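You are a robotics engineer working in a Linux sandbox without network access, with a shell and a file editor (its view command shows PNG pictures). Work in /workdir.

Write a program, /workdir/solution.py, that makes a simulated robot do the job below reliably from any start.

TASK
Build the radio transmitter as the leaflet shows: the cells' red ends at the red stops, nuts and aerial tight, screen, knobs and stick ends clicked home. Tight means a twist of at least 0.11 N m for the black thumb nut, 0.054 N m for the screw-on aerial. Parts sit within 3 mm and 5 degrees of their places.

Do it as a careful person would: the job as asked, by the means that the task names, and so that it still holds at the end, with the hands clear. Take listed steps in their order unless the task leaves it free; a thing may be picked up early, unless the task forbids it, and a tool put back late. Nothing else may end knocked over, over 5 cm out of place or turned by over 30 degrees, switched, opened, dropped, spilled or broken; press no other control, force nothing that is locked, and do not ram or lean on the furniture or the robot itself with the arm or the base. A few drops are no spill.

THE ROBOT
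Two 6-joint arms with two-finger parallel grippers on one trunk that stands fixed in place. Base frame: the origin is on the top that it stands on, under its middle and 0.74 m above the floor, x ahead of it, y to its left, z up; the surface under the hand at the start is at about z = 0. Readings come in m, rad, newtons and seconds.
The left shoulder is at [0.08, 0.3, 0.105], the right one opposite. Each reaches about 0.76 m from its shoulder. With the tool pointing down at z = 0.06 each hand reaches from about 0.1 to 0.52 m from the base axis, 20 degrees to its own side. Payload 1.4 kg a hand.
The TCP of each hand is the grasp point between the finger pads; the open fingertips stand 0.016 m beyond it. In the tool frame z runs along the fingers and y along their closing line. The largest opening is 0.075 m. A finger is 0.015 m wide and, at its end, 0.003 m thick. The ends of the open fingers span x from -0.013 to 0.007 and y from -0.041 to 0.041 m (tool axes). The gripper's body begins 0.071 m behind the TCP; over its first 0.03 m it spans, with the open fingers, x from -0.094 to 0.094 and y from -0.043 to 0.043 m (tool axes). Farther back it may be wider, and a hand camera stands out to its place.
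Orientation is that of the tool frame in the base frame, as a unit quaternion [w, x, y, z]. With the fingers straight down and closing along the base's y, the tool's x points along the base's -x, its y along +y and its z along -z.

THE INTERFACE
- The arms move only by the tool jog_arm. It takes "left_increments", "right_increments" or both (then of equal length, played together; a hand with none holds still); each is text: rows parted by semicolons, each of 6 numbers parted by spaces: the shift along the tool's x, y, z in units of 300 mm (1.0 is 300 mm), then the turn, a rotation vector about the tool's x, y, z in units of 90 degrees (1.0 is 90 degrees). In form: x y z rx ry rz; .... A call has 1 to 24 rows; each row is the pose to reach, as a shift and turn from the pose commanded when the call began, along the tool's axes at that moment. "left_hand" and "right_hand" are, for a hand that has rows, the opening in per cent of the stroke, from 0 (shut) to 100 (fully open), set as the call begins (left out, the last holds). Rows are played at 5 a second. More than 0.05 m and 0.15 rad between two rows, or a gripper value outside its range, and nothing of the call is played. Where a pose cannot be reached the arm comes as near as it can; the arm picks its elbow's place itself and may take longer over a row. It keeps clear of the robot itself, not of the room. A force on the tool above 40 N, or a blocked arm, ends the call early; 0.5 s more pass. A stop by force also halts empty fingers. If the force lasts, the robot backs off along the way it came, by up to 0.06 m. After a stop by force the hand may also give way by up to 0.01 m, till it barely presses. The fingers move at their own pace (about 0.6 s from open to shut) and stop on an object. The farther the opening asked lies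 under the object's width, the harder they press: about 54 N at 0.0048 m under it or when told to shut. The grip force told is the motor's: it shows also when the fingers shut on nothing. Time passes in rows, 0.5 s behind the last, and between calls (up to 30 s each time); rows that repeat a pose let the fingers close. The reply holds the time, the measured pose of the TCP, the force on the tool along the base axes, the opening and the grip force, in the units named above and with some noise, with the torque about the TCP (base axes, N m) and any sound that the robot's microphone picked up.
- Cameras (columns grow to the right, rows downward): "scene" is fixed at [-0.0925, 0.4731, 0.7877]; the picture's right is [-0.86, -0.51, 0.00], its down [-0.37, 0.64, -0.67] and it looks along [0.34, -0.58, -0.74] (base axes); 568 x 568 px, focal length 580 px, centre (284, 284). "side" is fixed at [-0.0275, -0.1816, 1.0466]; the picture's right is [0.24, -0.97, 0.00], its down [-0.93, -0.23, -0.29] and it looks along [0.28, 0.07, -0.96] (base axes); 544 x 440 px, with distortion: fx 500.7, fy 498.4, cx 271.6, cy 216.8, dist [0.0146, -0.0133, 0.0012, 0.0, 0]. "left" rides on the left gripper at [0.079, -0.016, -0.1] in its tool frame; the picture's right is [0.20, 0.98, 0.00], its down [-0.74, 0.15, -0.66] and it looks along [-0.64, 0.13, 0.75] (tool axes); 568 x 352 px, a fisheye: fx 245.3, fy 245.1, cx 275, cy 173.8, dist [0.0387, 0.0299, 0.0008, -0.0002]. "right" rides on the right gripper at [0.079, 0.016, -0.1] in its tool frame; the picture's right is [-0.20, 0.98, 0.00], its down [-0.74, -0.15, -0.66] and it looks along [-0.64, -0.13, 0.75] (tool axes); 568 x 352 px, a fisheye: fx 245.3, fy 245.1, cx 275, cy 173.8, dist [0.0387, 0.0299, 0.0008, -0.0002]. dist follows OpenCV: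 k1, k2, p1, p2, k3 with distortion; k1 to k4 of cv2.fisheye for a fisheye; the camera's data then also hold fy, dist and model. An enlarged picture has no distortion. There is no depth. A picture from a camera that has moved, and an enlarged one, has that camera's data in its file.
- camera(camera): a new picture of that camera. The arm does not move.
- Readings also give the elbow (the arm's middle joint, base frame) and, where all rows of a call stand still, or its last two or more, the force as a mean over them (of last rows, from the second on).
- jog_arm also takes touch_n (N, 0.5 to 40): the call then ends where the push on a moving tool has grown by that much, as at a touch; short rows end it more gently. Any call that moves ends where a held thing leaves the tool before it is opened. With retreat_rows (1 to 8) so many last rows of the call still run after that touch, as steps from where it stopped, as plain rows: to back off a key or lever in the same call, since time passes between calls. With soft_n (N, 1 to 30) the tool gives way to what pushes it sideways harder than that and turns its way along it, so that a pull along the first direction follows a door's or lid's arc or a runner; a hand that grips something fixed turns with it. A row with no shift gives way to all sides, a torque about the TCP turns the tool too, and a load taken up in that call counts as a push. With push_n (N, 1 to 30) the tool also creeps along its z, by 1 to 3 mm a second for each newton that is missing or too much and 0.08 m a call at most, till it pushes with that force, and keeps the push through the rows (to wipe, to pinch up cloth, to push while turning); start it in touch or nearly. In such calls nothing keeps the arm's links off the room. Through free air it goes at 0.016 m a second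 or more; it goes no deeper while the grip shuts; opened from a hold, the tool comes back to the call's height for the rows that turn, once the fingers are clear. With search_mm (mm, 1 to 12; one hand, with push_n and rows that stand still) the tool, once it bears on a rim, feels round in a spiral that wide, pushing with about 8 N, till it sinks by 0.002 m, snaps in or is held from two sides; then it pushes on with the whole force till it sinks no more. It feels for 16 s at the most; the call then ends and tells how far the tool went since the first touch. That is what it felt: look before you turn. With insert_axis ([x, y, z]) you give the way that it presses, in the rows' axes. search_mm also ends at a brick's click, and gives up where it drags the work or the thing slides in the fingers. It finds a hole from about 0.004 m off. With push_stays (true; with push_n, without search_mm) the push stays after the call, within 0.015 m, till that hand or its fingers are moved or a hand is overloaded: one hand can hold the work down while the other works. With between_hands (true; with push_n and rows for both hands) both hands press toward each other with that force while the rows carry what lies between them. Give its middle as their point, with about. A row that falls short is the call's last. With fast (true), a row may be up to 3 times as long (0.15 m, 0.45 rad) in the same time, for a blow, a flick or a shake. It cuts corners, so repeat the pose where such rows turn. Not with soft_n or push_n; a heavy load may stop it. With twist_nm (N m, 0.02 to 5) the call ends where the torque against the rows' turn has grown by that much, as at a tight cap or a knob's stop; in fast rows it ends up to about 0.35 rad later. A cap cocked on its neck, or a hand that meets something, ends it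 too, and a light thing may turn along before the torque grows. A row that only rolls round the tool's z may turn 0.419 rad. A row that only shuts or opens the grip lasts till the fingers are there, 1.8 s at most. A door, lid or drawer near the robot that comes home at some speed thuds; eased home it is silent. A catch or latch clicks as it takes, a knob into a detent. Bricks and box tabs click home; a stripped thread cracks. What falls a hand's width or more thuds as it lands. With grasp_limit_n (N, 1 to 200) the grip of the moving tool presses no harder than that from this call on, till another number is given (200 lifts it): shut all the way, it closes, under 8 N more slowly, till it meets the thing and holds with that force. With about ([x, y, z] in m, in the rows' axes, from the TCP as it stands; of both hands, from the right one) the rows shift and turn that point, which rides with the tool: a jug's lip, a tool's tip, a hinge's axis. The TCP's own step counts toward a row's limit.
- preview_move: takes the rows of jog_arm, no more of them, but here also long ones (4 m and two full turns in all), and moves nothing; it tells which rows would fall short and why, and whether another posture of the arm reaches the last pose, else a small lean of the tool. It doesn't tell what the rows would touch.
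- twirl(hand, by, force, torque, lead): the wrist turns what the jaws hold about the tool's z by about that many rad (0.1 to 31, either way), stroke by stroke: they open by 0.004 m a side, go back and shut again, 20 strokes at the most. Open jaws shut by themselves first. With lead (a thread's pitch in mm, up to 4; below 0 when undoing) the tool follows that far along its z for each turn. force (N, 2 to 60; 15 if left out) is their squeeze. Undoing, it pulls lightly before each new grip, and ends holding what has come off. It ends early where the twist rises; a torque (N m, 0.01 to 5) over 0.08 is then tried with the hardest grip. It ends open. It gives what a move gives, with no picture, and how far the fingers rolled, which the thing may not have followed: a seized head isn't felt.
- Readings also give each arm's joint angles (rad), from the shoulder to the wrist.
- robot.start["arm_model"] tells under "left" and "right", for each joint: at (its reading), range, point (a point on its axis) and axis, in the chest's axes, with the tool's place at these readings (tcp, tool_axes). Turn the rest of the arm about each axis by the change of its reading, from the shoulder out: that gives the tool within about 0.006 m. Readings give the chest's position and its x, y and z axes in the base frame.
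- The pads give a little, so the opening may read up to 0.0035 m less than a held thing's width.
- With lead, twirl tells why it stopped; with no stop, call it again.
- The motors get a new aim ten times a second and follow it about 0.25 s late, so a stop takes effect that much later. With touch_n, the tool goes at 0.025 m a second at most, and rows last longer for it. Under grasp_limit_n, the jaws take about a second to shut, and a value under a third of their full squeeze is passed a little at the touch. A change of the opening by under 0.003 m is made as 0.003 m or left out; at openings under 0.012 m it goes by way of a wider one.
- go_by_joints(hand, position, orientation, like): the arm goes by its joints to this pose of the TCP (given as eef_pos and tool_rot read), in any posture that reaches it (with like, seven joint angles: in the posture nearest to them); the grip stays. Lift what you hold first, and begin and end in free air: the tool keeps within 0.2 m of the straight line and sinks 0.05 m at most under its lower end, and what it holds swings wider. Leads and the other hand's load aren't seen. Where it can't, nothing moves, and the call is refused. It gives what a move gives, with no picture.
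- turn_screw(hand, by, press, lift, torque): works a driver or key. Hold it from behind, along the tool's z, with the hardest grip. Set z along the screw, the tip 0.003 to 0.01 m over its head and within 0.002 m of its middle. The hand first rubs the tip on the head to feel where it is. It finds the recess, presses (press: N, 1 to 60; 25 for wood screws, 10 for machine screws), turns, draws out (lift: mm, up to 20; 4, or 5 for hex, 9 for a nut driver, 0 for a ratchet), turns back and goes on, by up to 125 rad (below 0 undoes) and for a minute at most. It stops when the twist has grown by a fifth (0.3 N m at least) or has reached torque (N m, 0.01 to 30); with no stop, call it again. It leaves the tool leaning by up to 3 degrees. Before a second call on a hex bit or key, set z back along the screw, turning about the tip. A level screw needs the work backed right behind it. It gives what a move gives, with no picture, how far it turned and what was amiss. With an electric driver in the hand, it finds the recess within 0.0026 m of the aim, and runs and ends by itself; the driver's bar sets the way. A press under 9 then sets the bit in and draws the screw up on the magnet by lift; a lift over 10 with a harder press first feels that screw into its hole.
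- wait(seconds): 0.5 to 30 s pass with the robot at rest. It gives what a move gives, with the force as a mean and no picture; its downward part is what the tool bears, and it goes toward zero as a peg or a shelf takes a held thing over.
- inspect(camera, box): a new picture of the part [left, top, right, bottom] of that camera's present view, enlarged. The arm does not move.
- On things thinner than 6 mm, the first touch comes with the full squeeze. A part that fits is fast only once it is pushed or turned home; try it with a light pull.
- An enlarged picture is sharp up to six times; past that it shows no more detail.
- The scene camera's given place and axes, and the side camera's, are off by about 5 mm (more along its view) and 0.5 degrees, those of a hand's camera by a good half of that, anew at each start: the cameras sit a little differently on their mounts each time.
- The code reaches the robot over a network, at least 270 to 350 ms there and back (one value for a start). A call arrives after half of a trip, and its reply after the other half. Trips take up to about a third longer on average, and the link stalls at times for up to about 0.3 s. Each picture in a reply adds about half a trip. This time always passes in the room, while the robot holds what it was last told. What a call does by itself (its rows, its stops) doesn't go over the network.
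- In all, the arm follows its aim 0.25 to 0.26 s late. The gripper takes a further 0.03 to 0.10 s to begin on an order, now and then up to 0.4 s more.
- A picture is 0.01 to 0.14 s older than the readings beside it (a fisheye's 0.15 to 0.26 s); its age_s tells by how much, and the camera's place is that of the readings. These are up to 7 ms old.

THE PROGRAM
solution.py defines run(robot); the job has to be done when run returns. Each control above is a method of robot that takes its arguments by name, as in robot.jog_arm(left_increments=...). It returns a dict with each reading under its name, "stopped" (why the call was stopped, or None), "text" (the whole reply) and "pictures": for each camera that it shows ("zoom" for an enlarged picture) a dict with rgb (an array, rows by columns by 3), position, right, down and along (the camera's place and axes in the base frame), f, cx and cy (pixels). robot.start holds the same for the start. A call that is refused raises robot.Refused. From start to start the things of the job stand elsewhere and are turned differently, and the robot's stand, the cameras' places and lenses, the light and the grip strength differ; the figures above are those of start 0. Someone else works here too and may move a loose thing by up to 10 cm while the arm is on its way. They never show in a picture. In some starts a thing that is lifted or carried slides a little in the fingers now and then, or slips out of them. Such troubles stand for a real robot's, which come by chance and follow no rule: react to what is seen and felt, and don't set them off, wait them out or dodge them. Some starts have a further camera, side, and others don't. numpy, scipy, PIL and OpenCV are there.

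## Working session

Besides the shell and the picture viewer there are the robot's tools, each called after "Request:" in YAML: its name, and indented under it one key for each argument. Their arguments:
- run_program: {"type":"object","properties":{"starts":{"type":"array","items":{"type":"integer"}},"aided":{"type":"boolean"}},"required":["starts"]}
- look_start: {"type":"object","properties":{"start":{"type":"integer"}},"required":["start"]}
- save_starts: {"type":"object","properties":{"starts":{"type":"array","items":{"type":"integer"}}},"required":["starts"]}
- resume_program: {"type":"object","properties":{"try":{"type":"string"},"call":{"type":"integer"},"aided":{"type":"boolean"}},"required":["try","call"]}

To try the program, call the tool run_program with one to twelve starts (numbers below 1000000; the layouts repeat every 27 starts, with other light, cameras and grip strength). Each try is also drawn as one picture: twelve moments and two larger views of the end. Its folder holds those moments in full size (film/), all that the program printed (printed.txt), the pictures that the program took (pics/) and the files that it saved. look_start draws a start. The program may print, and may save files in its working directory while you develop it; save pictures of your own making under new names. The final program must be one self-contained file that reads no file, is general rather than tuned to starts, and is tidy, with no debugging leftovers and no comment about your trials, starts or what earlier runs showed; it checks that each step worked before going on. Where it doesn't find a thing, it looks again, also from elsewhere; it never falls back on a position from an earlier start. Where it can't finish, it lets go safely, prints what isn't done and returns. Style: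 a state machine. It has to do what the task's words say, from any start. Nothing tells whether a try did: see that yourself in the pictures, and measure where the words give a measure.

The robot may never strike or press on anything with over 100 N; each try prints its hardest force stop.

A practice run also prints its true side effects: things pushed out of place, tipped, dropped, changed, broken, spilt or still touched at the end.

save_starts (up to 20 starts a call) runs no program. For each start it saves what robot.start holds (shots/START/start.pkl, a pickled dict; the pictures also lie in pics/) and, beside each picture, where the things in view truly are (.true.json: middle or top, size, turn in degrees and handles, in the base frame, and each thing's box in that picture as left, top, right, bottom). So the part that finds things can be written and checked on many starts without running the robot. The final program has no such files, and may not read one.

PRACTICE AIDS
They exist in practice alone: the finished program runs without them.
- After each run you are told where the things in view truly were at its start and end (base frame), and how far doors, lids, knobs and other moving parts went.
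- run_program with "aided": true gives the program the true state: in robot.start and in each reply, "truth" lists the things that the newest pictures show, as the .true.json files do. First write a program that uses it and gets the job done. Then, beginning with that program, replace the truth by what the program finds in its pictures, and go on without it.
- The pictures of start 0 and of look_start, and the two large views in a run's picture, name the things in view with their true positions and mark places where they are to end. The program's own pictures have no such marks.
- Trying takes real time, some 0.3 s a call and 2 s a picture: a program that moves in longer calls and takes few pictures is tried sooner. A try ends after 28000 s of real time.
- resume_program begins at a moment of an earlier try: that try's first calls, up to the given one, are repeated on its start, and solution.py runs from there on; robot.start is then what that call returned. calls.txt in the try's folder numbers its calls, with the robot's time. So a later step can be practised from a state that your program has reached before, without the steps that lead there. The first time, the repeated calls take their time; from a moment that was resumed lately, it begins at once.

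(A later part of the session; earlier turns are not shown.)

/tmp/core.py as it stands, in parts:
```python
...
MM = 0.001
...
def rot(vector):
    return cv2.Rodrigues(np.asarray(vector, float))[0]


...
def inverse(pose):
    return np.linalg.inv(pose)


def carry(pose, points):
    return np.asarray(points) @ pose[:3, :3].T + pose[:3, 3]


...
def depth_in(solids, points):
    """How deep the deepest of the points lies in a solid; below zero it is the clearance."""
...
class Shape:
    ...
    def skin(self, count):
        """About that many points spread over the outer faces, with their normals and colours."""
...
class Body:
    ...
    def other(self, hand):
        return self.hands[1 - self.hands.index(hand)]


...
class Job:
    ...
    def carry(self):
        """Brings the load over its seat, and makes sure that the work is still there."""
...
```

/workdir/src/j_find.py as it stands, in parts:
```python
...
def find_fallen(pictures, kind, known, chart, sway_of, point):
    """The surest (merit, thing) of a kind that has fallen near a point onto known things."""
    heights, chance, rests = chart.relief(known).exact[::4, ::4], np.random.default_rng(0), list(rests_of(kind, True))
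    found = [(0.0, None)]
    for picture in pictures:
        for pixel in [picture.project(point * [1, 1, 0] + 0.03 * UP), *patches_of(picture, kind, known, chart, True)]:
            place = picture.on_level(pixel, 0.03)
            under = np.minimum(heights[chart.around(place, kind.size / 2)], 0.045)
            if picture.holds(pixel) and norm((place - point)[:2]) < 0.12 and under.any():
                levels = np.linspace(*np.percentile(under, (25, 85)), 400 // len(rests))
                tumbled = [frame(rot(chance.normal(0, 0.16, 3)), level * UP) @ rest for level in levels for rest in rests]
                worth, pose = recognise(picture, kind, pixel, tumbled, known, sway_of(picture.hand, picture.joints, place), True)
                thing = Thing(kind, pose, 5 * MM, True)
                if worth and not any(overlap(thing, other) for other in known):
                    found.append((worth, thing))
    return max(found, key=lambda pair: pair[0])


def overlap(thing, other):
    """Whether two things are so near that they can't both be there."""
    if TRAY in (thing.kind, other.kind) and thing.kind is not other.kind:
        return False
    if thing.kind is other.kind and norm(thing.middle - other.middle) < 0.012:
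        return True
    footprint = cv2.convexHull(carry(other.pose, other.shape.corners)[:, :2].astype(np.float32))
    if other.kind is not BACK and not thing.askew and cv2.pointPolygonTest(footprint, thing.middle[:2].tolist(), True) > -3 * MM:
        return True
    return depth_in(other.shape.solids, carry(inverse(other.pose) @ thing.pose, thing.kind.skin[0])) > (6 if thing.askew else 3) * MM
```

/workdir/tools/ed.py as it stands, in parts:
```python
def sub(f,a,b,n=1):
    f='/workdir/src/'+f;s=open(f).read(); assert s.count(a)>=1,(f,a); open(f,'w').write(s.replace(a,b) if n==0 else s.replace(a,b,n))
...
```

```bash
cd /workdir && cat src/f_world.py src/i_look.py
```

```text
# ---------------------------------------------------------------- what stands on the table

class Thing:
    """A loose thing. doubt is how far, in m, it may be from its pose; spot numbers it for the calibration.

    It is askew if it lies on or against other things.
    """

    def __init__(self, kind, pose, doubt, askew=False):
        self.kind, self.shape = kind, kind.shape
        self.put(pose, doubt, askew)

    @property
    def middle(self):
        return carry(self.pose, self.shape.middle)

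    @property
    def rested(self):
        """Its pose as the table or the tray gives it, free of the small errors of a sighting."""
        if self.askew or self.kind is CELL and self.middle[2] > 11 * MM or self.kind.lowest(self.pose) > 3 * MM:
            return self.pose
        pose, rest = max(itertools.product(self.kind.spins(self.pose), self.kind.stances),
                         key=lambda pair: pair[0][2, :3] @ pair[1][2, :3])
        tilt = np.cross(pose[:3, :3] @ rest[2, :3], UP)
        return shifted(self.kind.resting(rot(tilt) @ pose[:3, :3]), self.middle * [1, 1, 0])

    def put(self, pose, doubt, askew=False):
        self.pose, self.doubt, self.askew, self.spot = pose, doubt, askew, None


def disc(radius):
    steps = np.arange(-int(radius), int(radius) + 1)
    return (np.hypot(*np.meshgrid(steps, steps)) <= radius).astype(np.uint8)


class Relief:
    """The heights over the table in cells of 1 mm, and widened copies of them for bulkier parts of the arms."""

    CORNER, CELLS, TALL = np.array([-0.4, -1.0]), (1240, 1900), 1.0

    def __init__(self, room, feet, things):
        heights = np.zeros(self.CELLS, np.float32)
        hulls = [carry(thing.pose, solid.corners) for thing in things for solid in thing.shape.solids]
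        for corners in sorted(hulls, key=lambda hull: hull[:, 2].max()):
            self.draw(heights, corners)
        heights = np.maximum(heights, room)
        self.wide = cv2.dilate(cv2.dilate(heights, np.ones((9, 9)))[::8, ::8], disc(5))
        self.exact = heights = np.maximum(heights, feet)
        self.fine = cv2.dilate(heights, disc(1.5))
        self.coarse = cv2.dilate(cv2.dilate(heights, np.ones((3, 3)))[::2, ::2], disc(3))

    @classmethod
    def draw(cls, heights, corners):
        cells = np.rint((corners[:, 1::-1] - cls.CORNER[::-1]) / MM * 16).astype(np.int32)
        cv2.fillConvexPoly(heights, cv2.convexHull(cells), float(corners[:, 2].max()), shift=4)

    def over(self, heights, points):
        """How high the lowest of the points is over one of the maps."""
        cells = np.rint((points[..., :2] - self.CORNER) / (MM * round(self.CELLS[0] / len(heights)))).astype(int)
        cells = np.clip(cells, 0, np.array(heights.shape) - 1)
        return (points[..., 2] - heights[cells[..., 0], cells[..., 1]]).min(-1)


def opened(mask, radius):
    return cv2.morphologyEx(mask.astype(np.uint8), cv2.MORPH_OPEN, disc(max(radius, 1))) > 0


def widened(mask, radius):
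    return cv2.dilate(mask.astype(np.uint8), disc(radius)) > 0


class Chart:
    """What is known of the table and the room round it, in cells of 4 mm."""

    PITCH, UNSEEN, FRONT = 4 * MM, 70 * MM, 0.47

    def __init__(self, feet, wall):
        self.post, self.plates = np.zeros((2,) + Relief.CELLS, np.float32)
        Relief.draw(self.post, circle(0, 0, 65, 108))
        Relief.draw(self.post, oblong(-150, 0, 1000, 350, 60))
        for x, y, _ in np.array(feet) / MM:
            Relief.draw(self.plates, oblong(x, y, 64, 73, 201, 6))
            Relief.draw(self.plates, circle(x, y, 150, 84))
        self.fixed = (self.post + self.plates)[::4, ::4] > 0
        self.x, self.y = np.indices(self.fixed.shape) * self.PITCH + Relief.CORNER[:, None, None]
        self.points = np.stack([self.x, self.y, 0 * self.x], 2)
        reach = np.min([norm(self.points[..., :2] - foot[:2]) for foot in feet], 0)
        self.bench = (self.x > 0) & (self.y < 0.63) & (reach < 0.58) & ~self.fixed
        self.bare, self.explained, self.wall = np.zeros_like(self.fixed), np.zeros_like(self.fixed), wall
        self.update([])

    def cell(self, point):
        return tuple(np.clip(np.rint((point[:2] - Relief.CORNER) / self.PITCH), 0, np.array(self.x.shape) - 1).astype(int))

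    def add(self, picture, table, shown):
        """Notes where a picture shows the table, and gives the cells of which it shows the whole surroundings."""
        pixels = picture.project(self.points)
        inside = picture.holds(pixels) & (unit(picture.pose[:3, 3] - self.points)[..., 2] > 0.4)
        u, v = np.moveaxis(np.clip(np.rint(pixels), 0, picture.size - 1).astype(int), 2, 0)
        self.bare |= opened(inside & table[v, u], 2)
        return ~widened(~(inside & shown[v, u] | self.fixed), 6)

    def around(self, point, radius):
        return self.bench & (norm(self.points[..., :2] - point[:2]) < radius)

    def update(self, things):
        """Takes what is neither bare nor explained for a foreign thing, for a wall, or for the leaflet that leans away."""
        covered = np.zeros(Relief.CELLS, np.float32)
        for thing in things:
            Relief.draw(covered, carry(thing.pose, thing.shape.corners))
        self.explained |= covered[::4, ::4] > 0
        unknown = ~(self.bare | self.fixed | self.explained)
        wide = widened(opened(unknown, 11), 3) & unknown
        self.wall = min([self.wall, *self.y[0, self.bare.sum(0) > 25] + 0.01])
        self.walled = wide & ((self.x > self.FRONT) | (self.y < self.wall))
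        self.open = self.bench & widened(~self.walled, 9)
        self.puzzling = opened(unknown & self.bench & ~self.walled & ~widened(self.explained, 2), 1)
        foot = np.maximum.accumulate(np.where(self.walled, 0, self.x), 0)
        foreign = wide | opened(unknown, 2) & ~widened(self.explained, 10)
        heights = np.where(self.walled, np.minimum(0.02 + 2.2 * (self.x - foot), 0.28), foreign * self.UNSEEN)
        heights[(self.y < self.wall) | wide & (self.x > 0.68)] = Relief.TALL
        self.room = np.maximum(np.kron(heights.astype(np.float32), np.ones((4, 4), np.float32)), self.post)

    def relief(self, things, blanket=0.0):
        return Relief(np.maximum(self.room, np.float32(blanket)), self.plates, things)


# ---------------------------------------------------------------- measuring things with the hands' cameras

FINGER_RIMS = Shape([finger_outline(-1), finger_outline(1), block(-44, 0, -82, -68, 76, 90, "dark", lines=False)], 0.4)
FIRM = 0.42


def looking_postures():
    """Joint angles, spread by chance, that hold the tool over the table and pointing more or less down."""
    joints = np.random.default_rng(0).uniform([-1.9, -0.55, 0.6, -0.3, -0.9, -1.95], [1.9, 1.1, 2.6, 1.43, 0.9, 1.95], (120000, 6))
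    tools = np.vstack([chain(rows)[6].copy() for rows in np.split(joints, 40)])
    return joints[(tools[:, 2, 2] < -0.35) & (np.abs(tools[:, 2, 3] - 0.09) < 0.12)]


POSTURES = looking_postures()
POSTURE_TOOLS, POSTURE_ARMS = chain(POSTURES)[6].copy(), chain(POSTURES)[1, :, :3] @ [0, 0, 0.08, 1]


def spread_of(shifts, turns, axes=None):
    """The covariance of a pose from spreads in mm and degrees along the axes of a pose."""
    turn = np.eye(6) if axes is None else both_axes(axes)
    return turn @ np.diag(np.r_[np.array(shifts) * MM, np.array(turns) * DEG] ** 2) @ turn.T


def levered(lever):
    """The matrix that takes a step of a pose to a point that lies a lever from its origin."""
    move = np.eye(6)
    move[:3, 3:] = np.cross(lever, np.eye(3))
    return move


def resting_spread(kind, pose, shift, swing, askew):
    """The covariance of a thing that rests on the table, or askew, or on the tray if it is a cell."""
    height, tilt = (3, 8) if askew or kind is CELL else (0.3, 0.15) if abs(pose[2, 2]) > 0.9 else (0.7, 2.5)
    return spread_of([shift / MM, shift / MM, height], [tilt, tilt, swing / DEG])


def trim_camera(hand):
    """Finds where the camera sits on the hand from the open fingers, and tells whether they showed well."""
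    picture = hand.picture(carry(hand.pose, FINGER_RIMS.points[FINGER_RIMS.points[:, 2] > -0.012] * [1, 1.3, 1]))
    tones_of(picture)
    picture.pose = hand.arm.mount
    starts = [slide(picture, FINGER_RIMS, frame(None, depth * MM * picture.pose[:3, 2]), 40)[0] for depth in (0, -3, 3, -6, 6, -9, 9)]
    fit = max((Fit(picture, FINGER_RIMS, start, spread_of([3, 3, 3], [0.3, 0.3, 0.4]), reaches=(8, 6, 4, 2, 2)) for start in starts),
              key=lambda fit: fit.score)
    if fit.score > 0.7:
        hand.arm.mount = inverse(fit.pose) @ hand.arm.mount
    return fit.score > 0.7


def swung(pose, point, angle):
    """The pose turned about the upright through a point of its own."""
    pivot = carry(pose, point)
    return frame(rot_z(angle), pivot) @ shifted(pose, -pivot)


def by_grooves(picture, pose):
    """The pose of a lying stick end, turned end for end if its grooves show on the half that should be smooth."""
    angles = heading(carry(inverse(pose), picture.pose[:3, 3])) + np.linspace(-0.9, 0.9, 25)
    arcs = np.array([np.c_[6.4 * np.cos(angles), 6.4 * np.sin(angles), 0 * angles + z] for z in (3, 5, 7, 14, 16, 18)]) * MM
    tones = picture.sample(picture.tones, picture.project(carry(pose, arcs))).mean(2)
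    smooth, grooved = np.abs(np.diff(tones, 2)).reshape(2, -1).mean(1)
    return pose if grooved > smooth else swung(pose, STICK_END.shape.middle, np.pi)


def rivals(kind, pose, eye):
    """Other poses in which a thing looks much the same: turned end for end, or a cell on, off or half on its tray."""
    if kind in (BOARD, SCREEN):
        return [swung(pose, kind.shape.middle, np.pi)]
    if kind is CELL and pose[2, 3] < 0.018:
        return [frame(rot_z(heading(pose[:3, 2])) @ rot_y(pitch * DEG), eye + (pose[:3, 3] - eye) * (eye[2] - z * MM) / (eye[2] - pose[2, 3]))
                for z, pitch in ((9, 90), (13, 90), (12, 84), (12, 96))]
    return []


def brought(pose, covariance, point, eye, target):
    """The likeliest pose near this one whose point lies on the line of sight to a target."""
    across = np.eye(3) - np.outer(*[unit(target - eye)] * 2)
    rates = across @ levered(pose[:3, :3] @ point)[:3]
    gain = covariance @ rates.T @ np.linalg.inv(rates @ covariance @ rates.T + 1e-12 * np.eye(3))
    return nudged(pose, gain @ across @ (eye - carry(pose, point)))


def matches(picture, shape, poses, covariance, screens, keep=2):
    """The fits of a shape from the most promising of the poses, where it is expected to be about at the first."""
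    eye = picture.pose[:3, 3]
    reach = 3 * picture.focal[0] / norm(carry(poses[0], shape.middle) - eye) * np.linalg.eigvalsh(covariance[:3, :3])[-1] ** 0.5

    def slid(pose, pixels):
        start, worth = slide(picture, shape, pose, int(np.clip(pixels, 6, 110)), screens)
        return worth, brought(pose, covariance + spread_of([0.5] * 3, [0] * 3), shape.middle, eye, carry(start, shape.middle))

    starts = [slid(pose, reach) for pose in poses]
    if reach > 80:
        starts = [slid(start, 30) for _, start in starts]
    starts = [start for _, start in sorted(starts, key=lambda pair: -pair[0])[:keep]]
    fits = [Fit(picture, shape, start, covariance, screens, (12, 8, 5, 3, 2) if reach > 30 else (6, 4, 2)) for start in starts]
    return fits + [Fit(picture, shape, poses[0], covariance, screens, (8, 5, 3, 2))] if reach < 30 else fits


def match(*arguments):
    return max(matches(*arguments), key=lambda fit: fit.score)


class Sight:
    """Measures the things on the table and in the hands, and keeps the arms calibrated by what it sees."""

    def __init__(self, body, things):
        self.body, self.things = body, things
        self.calibration = Calibration([hand.arm for hand in body.hands])

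    def screens(self, picture, thing):
        """What may hide a part of the thing."""
        others = [other for other in self.things if other.pose is not thing.pose and norm(other.middle - thing.middle) < 0.2]
        hand = picture.hand
        held = [(hand.load.shape.solids, picture.tool @ hand.in_hand)] if hand.load else []
        return picture.fingers + held + [(other.shape.solids, other.pose) for other in others]

    def sway(self, hand, joints, point):
        """The covariance that the doubt about the place of a hand's camera, or of a fixed one, adds to a pose at that point."""
        return 4 * self.calibration.doubt_at(hand.arm, joints, point) if hand else spread_of([8] * 3, [0.5] * 3)

    def locate(self, picture, thing):
        """Moves the thing to where the picture shows it, and gives the fit; None if it doesn't show."""
        kind, pose, upright = thing.kind, thing.rested, abs(thing.pose[2, 2]) > 0.7
        swing = min(thing.doubt / (0.6 * kind.size), 0.35)
        covariance = resting_spread(kind, pose, thing.doubt, swing, thing.askew) + self.sway(picture.hand, picture.joints, pose[:3, 3])
        step = 5 * MM / kind.size
        yaws = sorted(np.arange(-int(2 * swing / step), int(2 * swing / step) + 1) * step, key=abs)
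        poses = [swung(pose, thing.shape.middle, yaw) for yaw in (yaws if kind.turns or not upright else [0])]
        screens = self.screens(picture, thing)
        fit = match(picture, thing.shape, poses, covariance, screens)
        if fit.score < 0.7 and covariance[2, 2] > (5 * MM) ** 2:
            steps = np.random.default_rng(0).multivariate_normal(np.zeros(6), covariance / 2, 40)
            fit = match(picture, thing.shape, [fit.pose] + [nudged(pose, step) for step in steps], covariance, screens, 8)
        for rival in rivals(kind, fit.pose, picture.pose[:3, 3]):
            fit = max(fit, match(picture, thing.shape, [rival], spread_of([2, 2, 0.7], [2, 2, 3]), screens), key=lambda fit: fit.score)
        if kind is STICK_END and not upright:
            fit = Fit(picture, thing.shape, by_grooves(picture, fit.pose), covariance, screens, (6, 4, 2, 2))
        if fit.score < FIRM or kind in (BACK, FACE) and (fit.score < 0.46 or fit.count < 60):
            return None
        on_table = pose[2, 3] < 3 * MM and abs(fit.pose[2, 3]) < 8 * MM + 3 * covariance[2, 2] ** 0.5
        thing.pose, thing.doubt = fit.pose, 1.5 * MM
        if kind in (BACK, FACE) and on_table and fit.score > 0.6:
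            self.learn(picture, thing, fit)
        return fit

    def refine(self, picture, thing, shifts, turns):
        """The fit of a part that sits in the work with little play, given in mm and degrees."""
        return Fit(picture, thing.shape, thing.pose, spread_of(shifts, turns), self.screens(picture, thing), (8, 5, 3, 2))

    def learn(self, picture, thing, fit):
        if thing.spot is None:
            thing.spot = self.calibration.new_spot(fit.pose)
        ray = unit(fit.pose[:3, 3] - picture.pose[:3, 3])
        covariance = np.linalg.inv(fit.weight + 1e-3 * np.eye(6)) / 2 + spread_of([0.2] * 3, [0.06] * 3)
        covariance[:3, :3] += np.outer(ray, ray) * (0.2 * MM) ** 2
        axes, seen = both_axes(picture.pose), inverse(picture.pose) @ fit.pose
        self.calibration.add(picture.hand.arm, picture.joints, picture.play, thing.spot, seen, axes.T @ covariance @ axes)
        self.calibration.solve(4)
        self.renew(picture)
        thing.pose = picture.pose @ seen

    @staticmethod
    def renew(picture):
        """Gives a picture the pose that the present calibration tells."""
        arm = picture.hand.arm
        tool = arm.links(picture.joints, picture.play)[6, 0]
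        picture.fingers = [(solids, tool @ inverse(picture.tool) @ place) for solids, place in picture.fingers]
        picture.tool, picture.pose = tool, tool @ arm.camera()

    def weigh_load(self, picture):
        """Measures how the load sits between the fingers, and tells whether it is still there."""
        hand, tool = picture.hand, picture.tool
        expected, shape = tool @ hand.anchor, hand.load.shape
        pivot = tool @ frame(None, [0, 0, 12 * MM])
        lever = levered(expected[:3, 3] - pivot[:3, 3])
        ray = tool[:3, :3] @ unit((carry(hand.anchor, shape.middle) - hand.arm.camera()[:3, 3]) * [1, 0, 1])
        snug = lever @ spread_of([0.8, 0.3, 0.5], [0.7, 1.5, 0.7], tool) @ lever.T
        snug[:3, :3] += np.outer(ray, ray) * (1.2 * MM) ** 2
        fits = {depth: Fit(picture, shape, shifted(expected, depth * MM * ray), snug, picture.fingers, (6, 4, 2, 2)) for depth in (0, -2.5, 2.5)}
        fit = fits[max(fits, key=lambda depth: fits[depth].score - 0.003 * depth ** 2)]
        miss = gap(fit.pose, expected)
        if fit.score < 0.62 or miss @ np.linalg.solve(snug, miss) > 16:
            loose = lever @ spread_of([2.5, 0.3, 4], [1, 12, 1], tool) @ lever.T
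            poses = [pivot @ frame(rot_y(swing * DEG)) @ inverse(pivot) @ expected for swing in (0, -6, 6, -13, 13, -22, 22)]
            best = max((match(picture, shape, [shifted(pose, depth * MM * ray) for pose in poses], loose, picture.fingers, 3)
                        for depth in (0, -4, 4, -8, 8)), key=lambda other: other.score)
            if best.score > max(fit.score + 0.05, FIRM):
                fit, hand.anchor = best, inverse(tool) @ best.pose
        if fit.score < 0.8 * FIRM:
            return False
        hand.in_hand = inverse(tool) @ fit.pose
        return True

    def views(self, hand, planner, point, span, distance, margin=0.02):
        """Clear postures in which the hand's camera shows the span round a point from about that distance, and their costs."""
        cameras = POSTURE_TOOLS @ hand.arm.camera()
        eyes = cameras[:, :3, 3] + hand.foot
        costs = 4 * np.abs(np.log(norm(eyes - point) / distance)) + 3 * np.abs(unit(eyes - point)[:, 2] - 0.93)
        near = np.flatnonzero(costs < 2)
        targets = point + np.vstack([circle(0, 0, 0, 2 * span / MM, 10), circle(0, 0, 0, span / MM, 6), np.zeros((3, 3))])
        rays = targets - eyes[near, None]
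        hand.lens.pose = hand.eye
        free = np.ones(hand.lens.size[::-1], np.uint8)
        for solids, place in hand.fingers():
            blot(hand.lens, free, solids, place, 3, 0)
        free[int(0.8 * len(free)):] = 0
        hand.lens.pose = np.eye(4)
        pixels = hand.lens.project(rays @ cameras[near, :3, :3])
        u, v = np.moveaxis(np.clip(pixels, 0, hand.lens.size - 1).astype(int), 2, 0)
        shown = hand.lens.holds(pixels, 8) & (free[v, u] > 0)
        for bone in (hand.foot * [1, 1, 0.4], hand.foot, POSTURE_ARMS[near] + hand.foot):
            shown &= norm(np.cross(unit(rays), (bone - eyes[near])[:, None])) > 0.055
        costs = costs[near] + 5 * (1 - shown.mean(1)) + 0.1 * np.abs(POSTURES[near] - hand.joints).sum(1)
        best = np.argsort(costs)[:120]
        best = best[planner.leeway(hand, POSTURES[near[best]], hand.opening, margin) >= 0] if len(best) else best
        return POSTURES[near[best]], costs[best]

    def gain(self, hand, joints, point):
        """How much a sighting of the point from there would tell about the arm."""
        doubt = self.calibration.doubt_at(hand.arm, joints, point)
        return np.linalg.slogdet(np.eye(6) + np.linalg.solve(spread_of([0.4] * 3, [0.12] * 3), doubt))[1]
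```

```bash
cd /workdir && export OMP_NUM_THREADS=1 OPENBLAS_NUM_THREADS=1 && PYTHONPATH=tools python - <<'E'
from ed import *
sub('j_find.py','''    return depth_in(other.shape.solids, carry(inverse(other.pose) @ thing.pose, thing.kind.skin[0])) > (6 if thing.askew else 3) * MM''',
'''    depth = depth_in(other.shape.solids, carry(inverse(other.pose) @ thing.pose, thing.kind.skin[0]))
    return depth > (max(6 * MM, 0.1 * thing.kind.size) if thing.askew else 3 * MM)''')
E
cat src/[a-y]_*.py > /tmp/core.py; ls runs/025_start209/ck | tail -3; grep -n "sweep\|== " runs/025_start209/log.txt | tail -22 | cut -c1-150; history | tail -3
```

```text
0423.pkl
0450.pkl
0488.pkl
479: 428  661.9 == grasp blue gimbal pat 0.97 real 887 cpu 58 mem 336
485: 433  669.6 == carry blue gimbal pat 0.97 real 895 cpu 59 mem 336
489: 435  674.0 == align blue gimbal pat 0.97 real 900 cpu 59 mem 338
499: 443  683.3 == insert blue gimbal pat 0.97 real 913 cpu 59 mem 342
503: 446  687.8 == check blue gimbal pat 0.97 real 919 cpu 59 mem 342 h 0.3
507: 450  692.1 == choose face shell pat 1.00 real 925 cpu 60 mem 342
509: 450  692.1 == approach face shell pat 0.97 real 925 cpu 60 mem 342
513: 455  698.4 == grasp face shell pat 0.97 real 931 cpu 60 mem 342
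521: 462  707.8 == carry face shell pat 0.97 real 940 cpu 60 mem 342
526: 466  715.1 == align face shell pat 0.97 real 952 cpu 60 mem 342
534: 473  722.9 == insert face shell pat 0.97 real 962 cpu 61 mem 342
542: 480  732.4 == check face shell pat 0.97 real 977 cpu 61 mem 342 h 1.8
552: 488  741.5 == choose face shell pat 0.90 real 990 cpu 61 mem 342
554: 488  741.5 == approach face shell pat 0.87 real 990 cpu 61 mem 342
558: 493  746.0 == grasp face shell pat 0.87 real 995 cpu 62 mem 342
565: 499  754.9 == recover face shell pat 0.87 real 1005 cpu 62 mem 342
567: 501  757.4 == search face shell pat 0.87 real 1006 cpu 62 mem 342
569: 503  761.3 sweep [114] wall -0.729
577: 515  779.8 sweep [115, 116, 117, 118, 119, 120] wall -0.729
613: 582  906.3 sweep [121, 122, 123, 124, 125, 126, 127, 128, 129, 130, 131, 132, 133, 134, 135, 136, 137, 138, 139, 140, 141, 142, 143, 144, 145, 14
671: 697 1121.5 sweep [154, 155, 156, 157, 158, 159, 160, 161, 162, 163, 164, 165, 166, 167, 168, 169, 170, 171, 172, 173, 174, 175, 176, 177, 178, 17
674: 700 1127.7 == withdraw face shell pat 1.00 real 1402 cpu 80 mem 342
```

```bash
cd /workdir && cat src/g_hand.py; cat tools/fakeall.sh; cat tools/build.sh
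```

```text
# ---------------------------------------------------------------- moving and looking with a hand

class Slip(Exception):
    """The load has left the fingers."""


class Hand:
    """One arm with its gripper and camera. All poses here are true ones, not the motors' readings."""

    def __init__(self, body, name, side):
        self.body, self.name, self.side = body, name, side
        self.foot = np.array([0.06, 0.3 * side, 0.105])
        self.joints, self.aim, self.sag, self.play = None, None, np.zeros(6), 0.0
        self.load, self.in_hand, self.anchor, self.grip = None, None, None, None
        self.cast = np.ones(3, np.float32)
        self.read(body.reply)
        self.lens = Picture(body.reply["pictures"][name])
        self.arm = Arm(self.foot, inverse(self.reading) @ self.lens.pose)

    def read(self, reply):
        w, x, y, z = reply[self.name + "_tool_rot"]
        self.reading = frame(Rotation.from_quat([x, y, z, w]).as_matrix(), reply[self.name + "_eef_pos"])
        self.opening = reply[self.name + "_opening"]
        self.swing_to(joints_for(shifted(self.reading, -self.foot)))

    def swing_to(self, joints):
        if self.joints is not None:
            self.play = float(np.clip(self.play + self.joints[0] - joints[0], -PLAY, PLAY))
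        self.joints = joints

    @property
    def pose(self):
        return self.arm.links(self.joints, self.play)[6, 0]

    @property
    def eye(self):
        return self.pose @ self.arm.camera()

    def fingers(self):
        """The fingers as things that hide others."""
        pose = self.pose
        return [(solids, pose @ frame(None, [0, side * self.opening / 2, 0])) for side, solids in FINGER_SOLIDS.items()]

    def bones(self, whole=True):
        """Points along the middle of the arm up to its elbow, or of the whole arm and its hand."""
        frames = self.arm.links(self.joints)[:, 0]
        shoulder, elbow, wrist = frames[1:4, :3, 3]
        corners = [shoulder * [1, 1, 0.4], shoulder, elbow]
        if whole:
            corners += [carry(frames[2], [FOREARM[0], 0, 0.06]), wrist, carry(frames[3], [-WRIST_MOTOR, 0, WRIST]),
                        *carry(frames[6], np.array([[-44, 0, -150], [55, 0, -105], [-50, 0, -70], [-20, 0, -30]]) * MM)]
        return np.vstack([np.linspace(start, end, 6) for start, end in zip(corners, corners[1:])])

    def joints_to(self, pose):
        joints = self.arm.joints(pose, self.play)
        swing = joints[0] - self.joints[0]
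        return joints if abs(swing) < 0.04 * DEG else self.arm.joints(pose, -math.copysign(PLAY, swing))

    def take_aim(self):
        """Tells the motors to stay where they are, so that their aim is known again."""
        if self.aim is None:
            self.aim, reply = self.joints, self.body.reply
            with contextlib.suppress(self.body.robot.Refused):
                self.body.call("go_by_joints", hand=self.name, position=reply[self.name + "_eef_pos"],
                               orientation=reply[self.name + "_tool_rot"], like=reply[self.name + "_joint angles"])

    def rows(self, start, joints):
        """The text of the rows that lead from one posture through the others."""
        steps = inverse(chain(start)[6, 0]) @ chain(joints)[6]
        numbers = np.c_[steps[:, :3, 3] / 0.3, rotvec(steps[:, :3, :3]) / (np.pi / 2)]
        return {self.name + "_increments": ";".join(" ".join(f"{n:.6f}" for n in row) for row in numbers)}

    def reaches(self, pose):
        """Whether the robot's controller lets the hand take that pose, with a little to spare."""
        self.take_aim()
        spare = 1.5 * MM * (unit((self.foot - pose[:3, 3]) * [1, 1, 0]) - UP)
        rows = self.rows(self.aim, np.linspace(self.aim, self.joints_to(shifted(pose, spare)), 5)[1:])
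        return "no clear posture" not in self.body.robot.preview_move(**rows)["text"]

    def send(self, aims, opening=None, **options):
        """Plays rows of aims for the motors, and tells why they were stopped, if they were."""
        self.take_aim()
        if opening is not None:
            options[self.name + "_hand"] = float(np.clip(100 * opening / STROKE, 0, 100))
        aims = in_rows([self.aim, *aims], 0.049, 0.42 if options.get("fast") else 0.147)
        for first in range(0, len(aims), 24):
            rows = np.array(aims[first:first + 24])
            reply = self.body.call("jog_arm", **self.rows(self.aim, rows), **options)
            stopped = reply["stopped"] or "out of reach" * ("out of reach" in reply["text"])
            self.aim = None if stopped else rows[-1]
            if self.load and self.opening < self.grip.least - 6 * MM:
                raise Slip
            if stopped:
                return stopped
        return None

    def aims_for(self, path, force=0.0):
        """The motors' aims that take the joints along a path while the tool bears down with a force, in N."""
        earlier = np.vstack([[self.joints] * 4, path])[:len(path)]
        if len(path) > 4:
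            self.swing_to(earlier[-1])
        return list(path + lead_for(path - earlier) - self.sag + strain_for(path, -force * UP))

    def follow(self, path, opening=None, rest=0, free=True):
        """Takes the joints along a path; in free air it also learns how far they sag."""
        self.take_aim()
        aims = self.aims_for(path)
        stopped = self.send(aims + aims[-1:] * rest, opening)
        if free and not stopped:
            miss = self.joints - path[-1]
            self.sag = self.sag + 0.12 * np.clip(miss, -2 * TRAIL, 2 * TRAIL)
            if np.abs(miss).max() > 1.5 * DEG:
                self.aim = None
        return stopped

    def stroke(self, path, opening, force=0.0, **options):
        """Opens or shuts the fingers, then takes the joints along a path."""
        self.take_aim()
        return self.send([self.aim] + self.aims_for(path, force), opening, **options)

    def travel(self, waypoints, opening=None):
        """Goes by the joints through the waypoints, and tells whether it got to the last."""
        stopped = self.follow(np.array(in_rows([self.joints, *waypoints], 0.043, 0.135)), opening, 1)
        return not stopped and np.abs(self.joints - waypoints[-1]).max() < 4 * DEG

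    def glide(self, pose, stride=0.02, free=True):
        """Goes straight toward the pose, and gives the step that is left to it."""
        start = self.pose
        step = gap(pose, start)
        count = int(max(norm(step[:3]) / stride, norm(step[3:]) / 0.1)) + 1
        path = [self.arm.joints(nudged(start, step * share), self.play) for share in np.arange(1, count) / count]
        self.follow(np.array(path + [self.joints_to(pose)]), rest=count > 1, free=free)
        return gap(pose, self.pose)

    def settle(self, pose, within=0.5 * MM, tries=4, free=True):
        """Takes up what the soft joints have left of the way to the pose."""
        step = gap(pose, self.pose)
        for _ in range(tries):
            square = norm(step[3:]) < 0.5 * DEG
            if norm(step[:3] * [1, 1, 0.6]) < within and square:
                break
            self.glide(shifted(self.pose, step[:3]) if square else pose, free=free)
            step = gap(pose, self.pose)
        return step

    def press(self, force, rows=3):
        """Bears down on what is under the tool with that force, in N; with none it just stands there."""
        self.take_aim()
        aim = self.joints - self.sag + strain_for(self.joints, -force * UP)
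        return self.send([*np.linspace(self.aim, aim, rows + 1)[1:], aim])

    def set_opening(self, opening, rows=2, **options):
        self.take_aim()
        return self.send([self.aim] * rows, opening, **options)

    def picture(self, points, margin=0.0):
        """A picture enlarged to the points and a margin in m round them."""
        self.lens.pose = self.eye
        points = np.atleast_2d(points)
        pixels = np.clip(self.lens.project(points), 0, self.lens.size)
        margin *= self.lens.focal[0] / norm(points.mean(0) - self.lens.pose[:3, 3])
        side = np.clip(np.ptp(pixels, axis=0).max() + 2 * margin, 64, 300)
        corner = np.clip((pixels.min(0) + pixels.max(0) - side) / 2, 0, self.lens.size - side)
        box = [int(n) for n in (*corner, *(corner + side))]
        data = self.body.robot.inspect(camera=self.name, box=box)["pictures"]["zoom"]
        picture = Picture(data)
        picture.pose, picture.hand, picture.joints, picture.play = self.eye, self, self.joints, self.play
        picture.tool, picture.fingers, picture.cast = self.pose, self.fingers(), self.cast
        picture.bones = np.vstack([self.bones(False), self.body.other(self).bones()])
        return picture


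class Body:
    """The robot's two hands, its last reply, and how many clicks it has heard."""

    def __init__(self, robot):
        self.robot, self.reply, self.clicks = robot, robot.start, 0
        self.hands = [Hand(self, "left", 1), Hand(self, "right", -1)]

    def call(self, control, **arguments):
        self.reply = getattr(self.robot, control)(**arguments)
        heard = self.reply["text"].partition("heard:")[2]
        self.clicks += "snap" in heard or "click" in heard
        for hand in self.hands:
            hand.read(self.reply)
        return self.reply

    def overview(self, camera):
        """A picture from one of the fixed cameras."""
        picture = Picture(self.robot.camera(camera=camera)["pictures"][camera])
        picture.hand, picture.joints, picture.fingers, picture.cast = None, None, [], np.ones(3, np.float32)
        picture.bones = np.vstack([hand.bones() for hand in self.hands])
        return picture

    def other(self, hand):
        return self.hands[1 - self.hands.index(hand)]
cd /workdir; export OMP_NUM_THREADS=1 OPENBLAS_NUM_THREADS=1
rm -rf /tmp/fake; for s in "$@"; do echo $s; done | xargs -P2 -I{} sh -c 'echo {} $(timeout 200 python tools/fake.py {} | tail -n 3) plans $(grep -c " plan " /tmp/fake/{}/log.txt) $(tail -n1 /tmp/fake/{}/log.txt)'
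#!/bin/bash
# build.sh [extra files]: final = src/[a-y]_*.py only
cd /workdir; cat src/[a-y]_*.py "$@" > solution.py; python -m py_compile solution.py && wc -l solution.py
```

```bash
cd /workdir && export OMP_NUM_THREADS=1 OPENBLAS_NUM_THREADS=1 && sed -n 540,568p runs/025_start209/log.txt | cut -c1-200; python tools/fallen.py runs/025_start209/ck/0488.pkl "face shell" $(sed -n 553p runs/025_start209/log.txt | sed 's/.*face shell \[ *\([-0-9.]*\) *\([-0-9.]*\).*/\1 \2/') 114 115 116 2>&1 | tail -20
```

```text
 479  730.8    glide [-0.3  -0.99 -1.08] left [-0.25 -0.98 -1.18 -0.   -0.   -0.02]
 480  732.4    press 2.5 [ 0.18  0.58  1.76  0.09 -0.49  0.05]
 480  732.4 == check face shell pat 0.97 real 977 cpu 61 mem 342 h 1.8
 483  736.7    glide [ 0.  0. 30.] left [-0.84 -0.27 -0.92 -0.19  0.53  0.09]
 484  736.7  pic 110 locate back shell True 0.714 88 moved [ 0.76 -1.36 -0.02 -0.02  0.02  0.43] z 0.1 tilt 0.04
 484  736.7    seated? face shell 0.804 [-1.12  0.28  0.83 -0.61  0.32 -0.26]
 485  739.5    travel right 2 q [ 0.57  0.55  1.19  1.42 -0.41 -0.27] left [-0.12 -0.12 -0.87  0.06  0.25  0.08]
 486  739.5  pic 111 locate back shell True 0.72 65 moved [-2.24  0.26 -0.14  0.04  0.03 -0.64] z -0.1 tilt 0.01
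 486  739.5    seated? face shell 0.893 [-0.79 -0.71  1.25 -0.73  0.37  0.31]
 487  741.5    travel right 1 q [ 0.57  0.55  1.18  1.42 -0.41 -0.27] left [-1.5  -0.52 -1.25 -0.08  0.28  0.22]
 488  741.5  pic 112 locate back shell True 0.718 65 moved [-0.33  0.49 -0.03  0.    0.01  0.03] z -0.1 tilt 0.02
 488  741.5    seated? face shell 0.892 [-0.52 -0.68  1.07 -0.63  0.39  0.27]
 488  741.5 == choose face shell pat 0.90 real 990 cpu 61 mem 342
 488  741.5 plan face shell [ 0.36 -0.14  0.04] 6 0.0s [('right', -20, '', 12, 26, 0.14, array([ 0.36, -0.14,  0.02])), ('right', -20, '', 12, 26, 0.14, array([ 0.36, -0.14,  0.02]))]
 488  741.5 == approach face shell pat 0.87 real 990 cpu 61 mem 342
 492  746.0    travel right 2 q [ 0.48  0.17  1.8   0.87 -0.21 -0.6 ] left [-0.55 -1.41 -2.58 -0.15  0.23  0.04]
 493  746.0  pic 113 locate face shell True 0.849 700 moved [ 2.2   0.23  0.05 -0.05 -0.01  0.13] z 19.2 tilt 0.77
 493  746.0 merit 0.839
 493  746.0 == grasp face shell pat 0.87 real 995 cpu 62 mem 342
 494  747.7    glide [ 1.93 -1.67 -8.53] left [ 0.95  0.54 -0.59  0.   -0.03 -0.31]
 495  749.4    glide [  0.95   0.54 -14.59] left [-1.24 -0.57 -0.97 -0.07  0.04  0.13]
 496  750.4    glide [-1.24 -0.57 -0.97] left [-0.84 -0.42 -0.25 -0.06  0.12 -0.12]
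 497  751.5    glide [-0.84 -0.42 -0.25] left [-0.84 -0.42 -0.25  0.    0.    0.  ]
 498  753.3    jog_arm right {'right_hand': 0.0} F [0.2, 0.4, -0.2] T -0.03 op 0.011 57.8  
 499  754.9    jog_arm right {} F [-0.6, 0.0, -1.3] T -0.01 op 0.0 40.4 STOP stopped in row 4 (right hand): the held thing left the tool; the commanded pose is now the measured one
 499  754.9 == recover face shell pat 0.87 real 1005 cpu 62 mem 342
 499  754.9    take_aim right sag [ 0.04  0.11  0.06  0.11 -0.01  0.06]
 501  757.4 == search face shell pat 0.87 real 1006 cpu 62 mem 342
 502  761.3    travel right 2 q [ 0.27  0.02  1.87  0.65 -0.7   0.96] left [-1.05 -0.75  0.   -0.23  0.16 -0.15]
   seed [353. 301.] 0.54 [ 363.17 -135.2    41.03]
   seed [281. 283.] 0.82 [ 366.94 -136.77   38.01]
114 0.82 1.1s [ 366.94 -136.77   38.01] [-0.    0.01  1.  ]
   seed [347. 381.] 0.55 [ 359.22 -128.32   47.26]
   seed [278. 356.] 0.51 [ 360.2  -135.36   34.69]
115 0.55 1.2s [ 359.22 -128.32   47.26] [-0.05 -0.01  1.  ]
   seed [370. 503.] 0.42 [ 359.45 -122.6    16.85]
   seed [320. 439.] 0.45 [ 369.28 -129.31   14.13]
116 0.45 1.1s [ 369.28 -129.31   14.13] [ 0.16 -0.21  0.96]
```

```bash
cd /workdir && export OMP_NUM_THREADS=1 OPENBLAS_NUM_THREADS=1 && PYTHONPATH=tools python - <<'E'
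from ed import *
sub('j_find.py','''rot(chance.normal(0, 0.16, 3))''','''rot(chance.normal(0, min(0.01 / kind.size, 0.16), 3))''')
E
cat src/[a-y]_*.py > /tmp/core.py; python tools/fallen.py runs/025_start209/ck/0488.pkl "face shell" 0.36 -0.14 114 115 116 117 2>&1 | tail -20; (timeout 500 python tools/plan.py $(seq 0 26) 2>&1 | cut -c1-160 | tail -40)
```

```text
   seed [353. 301.] 0.82 [ 366.93 -136.78   38.12]
   seed [281. 283.] 0.56 [ 367.74 -135.15   28.98]
114 0.82 1.1s [ 366.93 -136.78   38.12] [-0.01  0.01  1.  ]
   seed [347. 381.] 0.81 [ 366.57 -137.33   36.99]
   seed [278. 356.] 0.56 [ 365.79 -132.75   42.6 ]
115 0.81 1.2s [ 366.57 -137.33   36.99] [0.01 0.02 1.  ]
   seed [370. 503.] 0.75 [ 366.91 -136.79   38.13]
   seed [320. 439.] 0.52 [ 374.74 -146.17   17.76]
116 0.75 1.1s [ 366.91 -136.79   38.13] [0.01 0.01 1.  ]
   seed [  9. 395.] 0.70 [ 368.27 -136.77   37.35]
   seed [158. 352.] 0.32 [ 376.51 -138.45   26.54]
117 0.70 1.0s [ 368.27 -136.77   37.35] [0.   0.02 1.  ]
0 | hops 9 slow 3.2
1 | hops 7 slow 1.7
2 | hops 8 slow 3.1
3 | hops 6 slow 1.6
4 | hops 10 slow 3.3 | cell@[ 0.18 -0.1 ] r90(0.0,0.1) l90(0.7,3.3)
5 | hops 11 slow 1.6
6 | hops 6 slow 3.2
7 | hops 7 slow 1.0
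8 | hops 6 slow 1.0
9 | hops 9 slow 3.1 | thumb nut@[ 0.27 -0.23] r0(0.0,0.0) l0(0.0,3.7)
10 | hops 7 slow 1.1
11 | hops 6 slow 3.6
12 | hops 8 slow 0.9
13 | hops 7 slow 1.0
14 | hops 7 slow 1.0
15 | hops 7 slow 1.0
16 | hops 9 slow 1.2
17 | hops 5 slow 2.7
18 | hops 8 slow 2.2
19 | hops 11 slow 2.5
20 | hops 5 slow 2.3
21 | hops 8 slow 0.8
22 | hops 9 slow 1.3 | stick end@[ 0.02 -0.19] NOWAY here0 seat[0.34 0.19]
23 | hops 5 slow 2.3
24 | hops 7 slow 2.4
25 | hops 6 slow 0.8
26 | hops 11 slow 2.3
```

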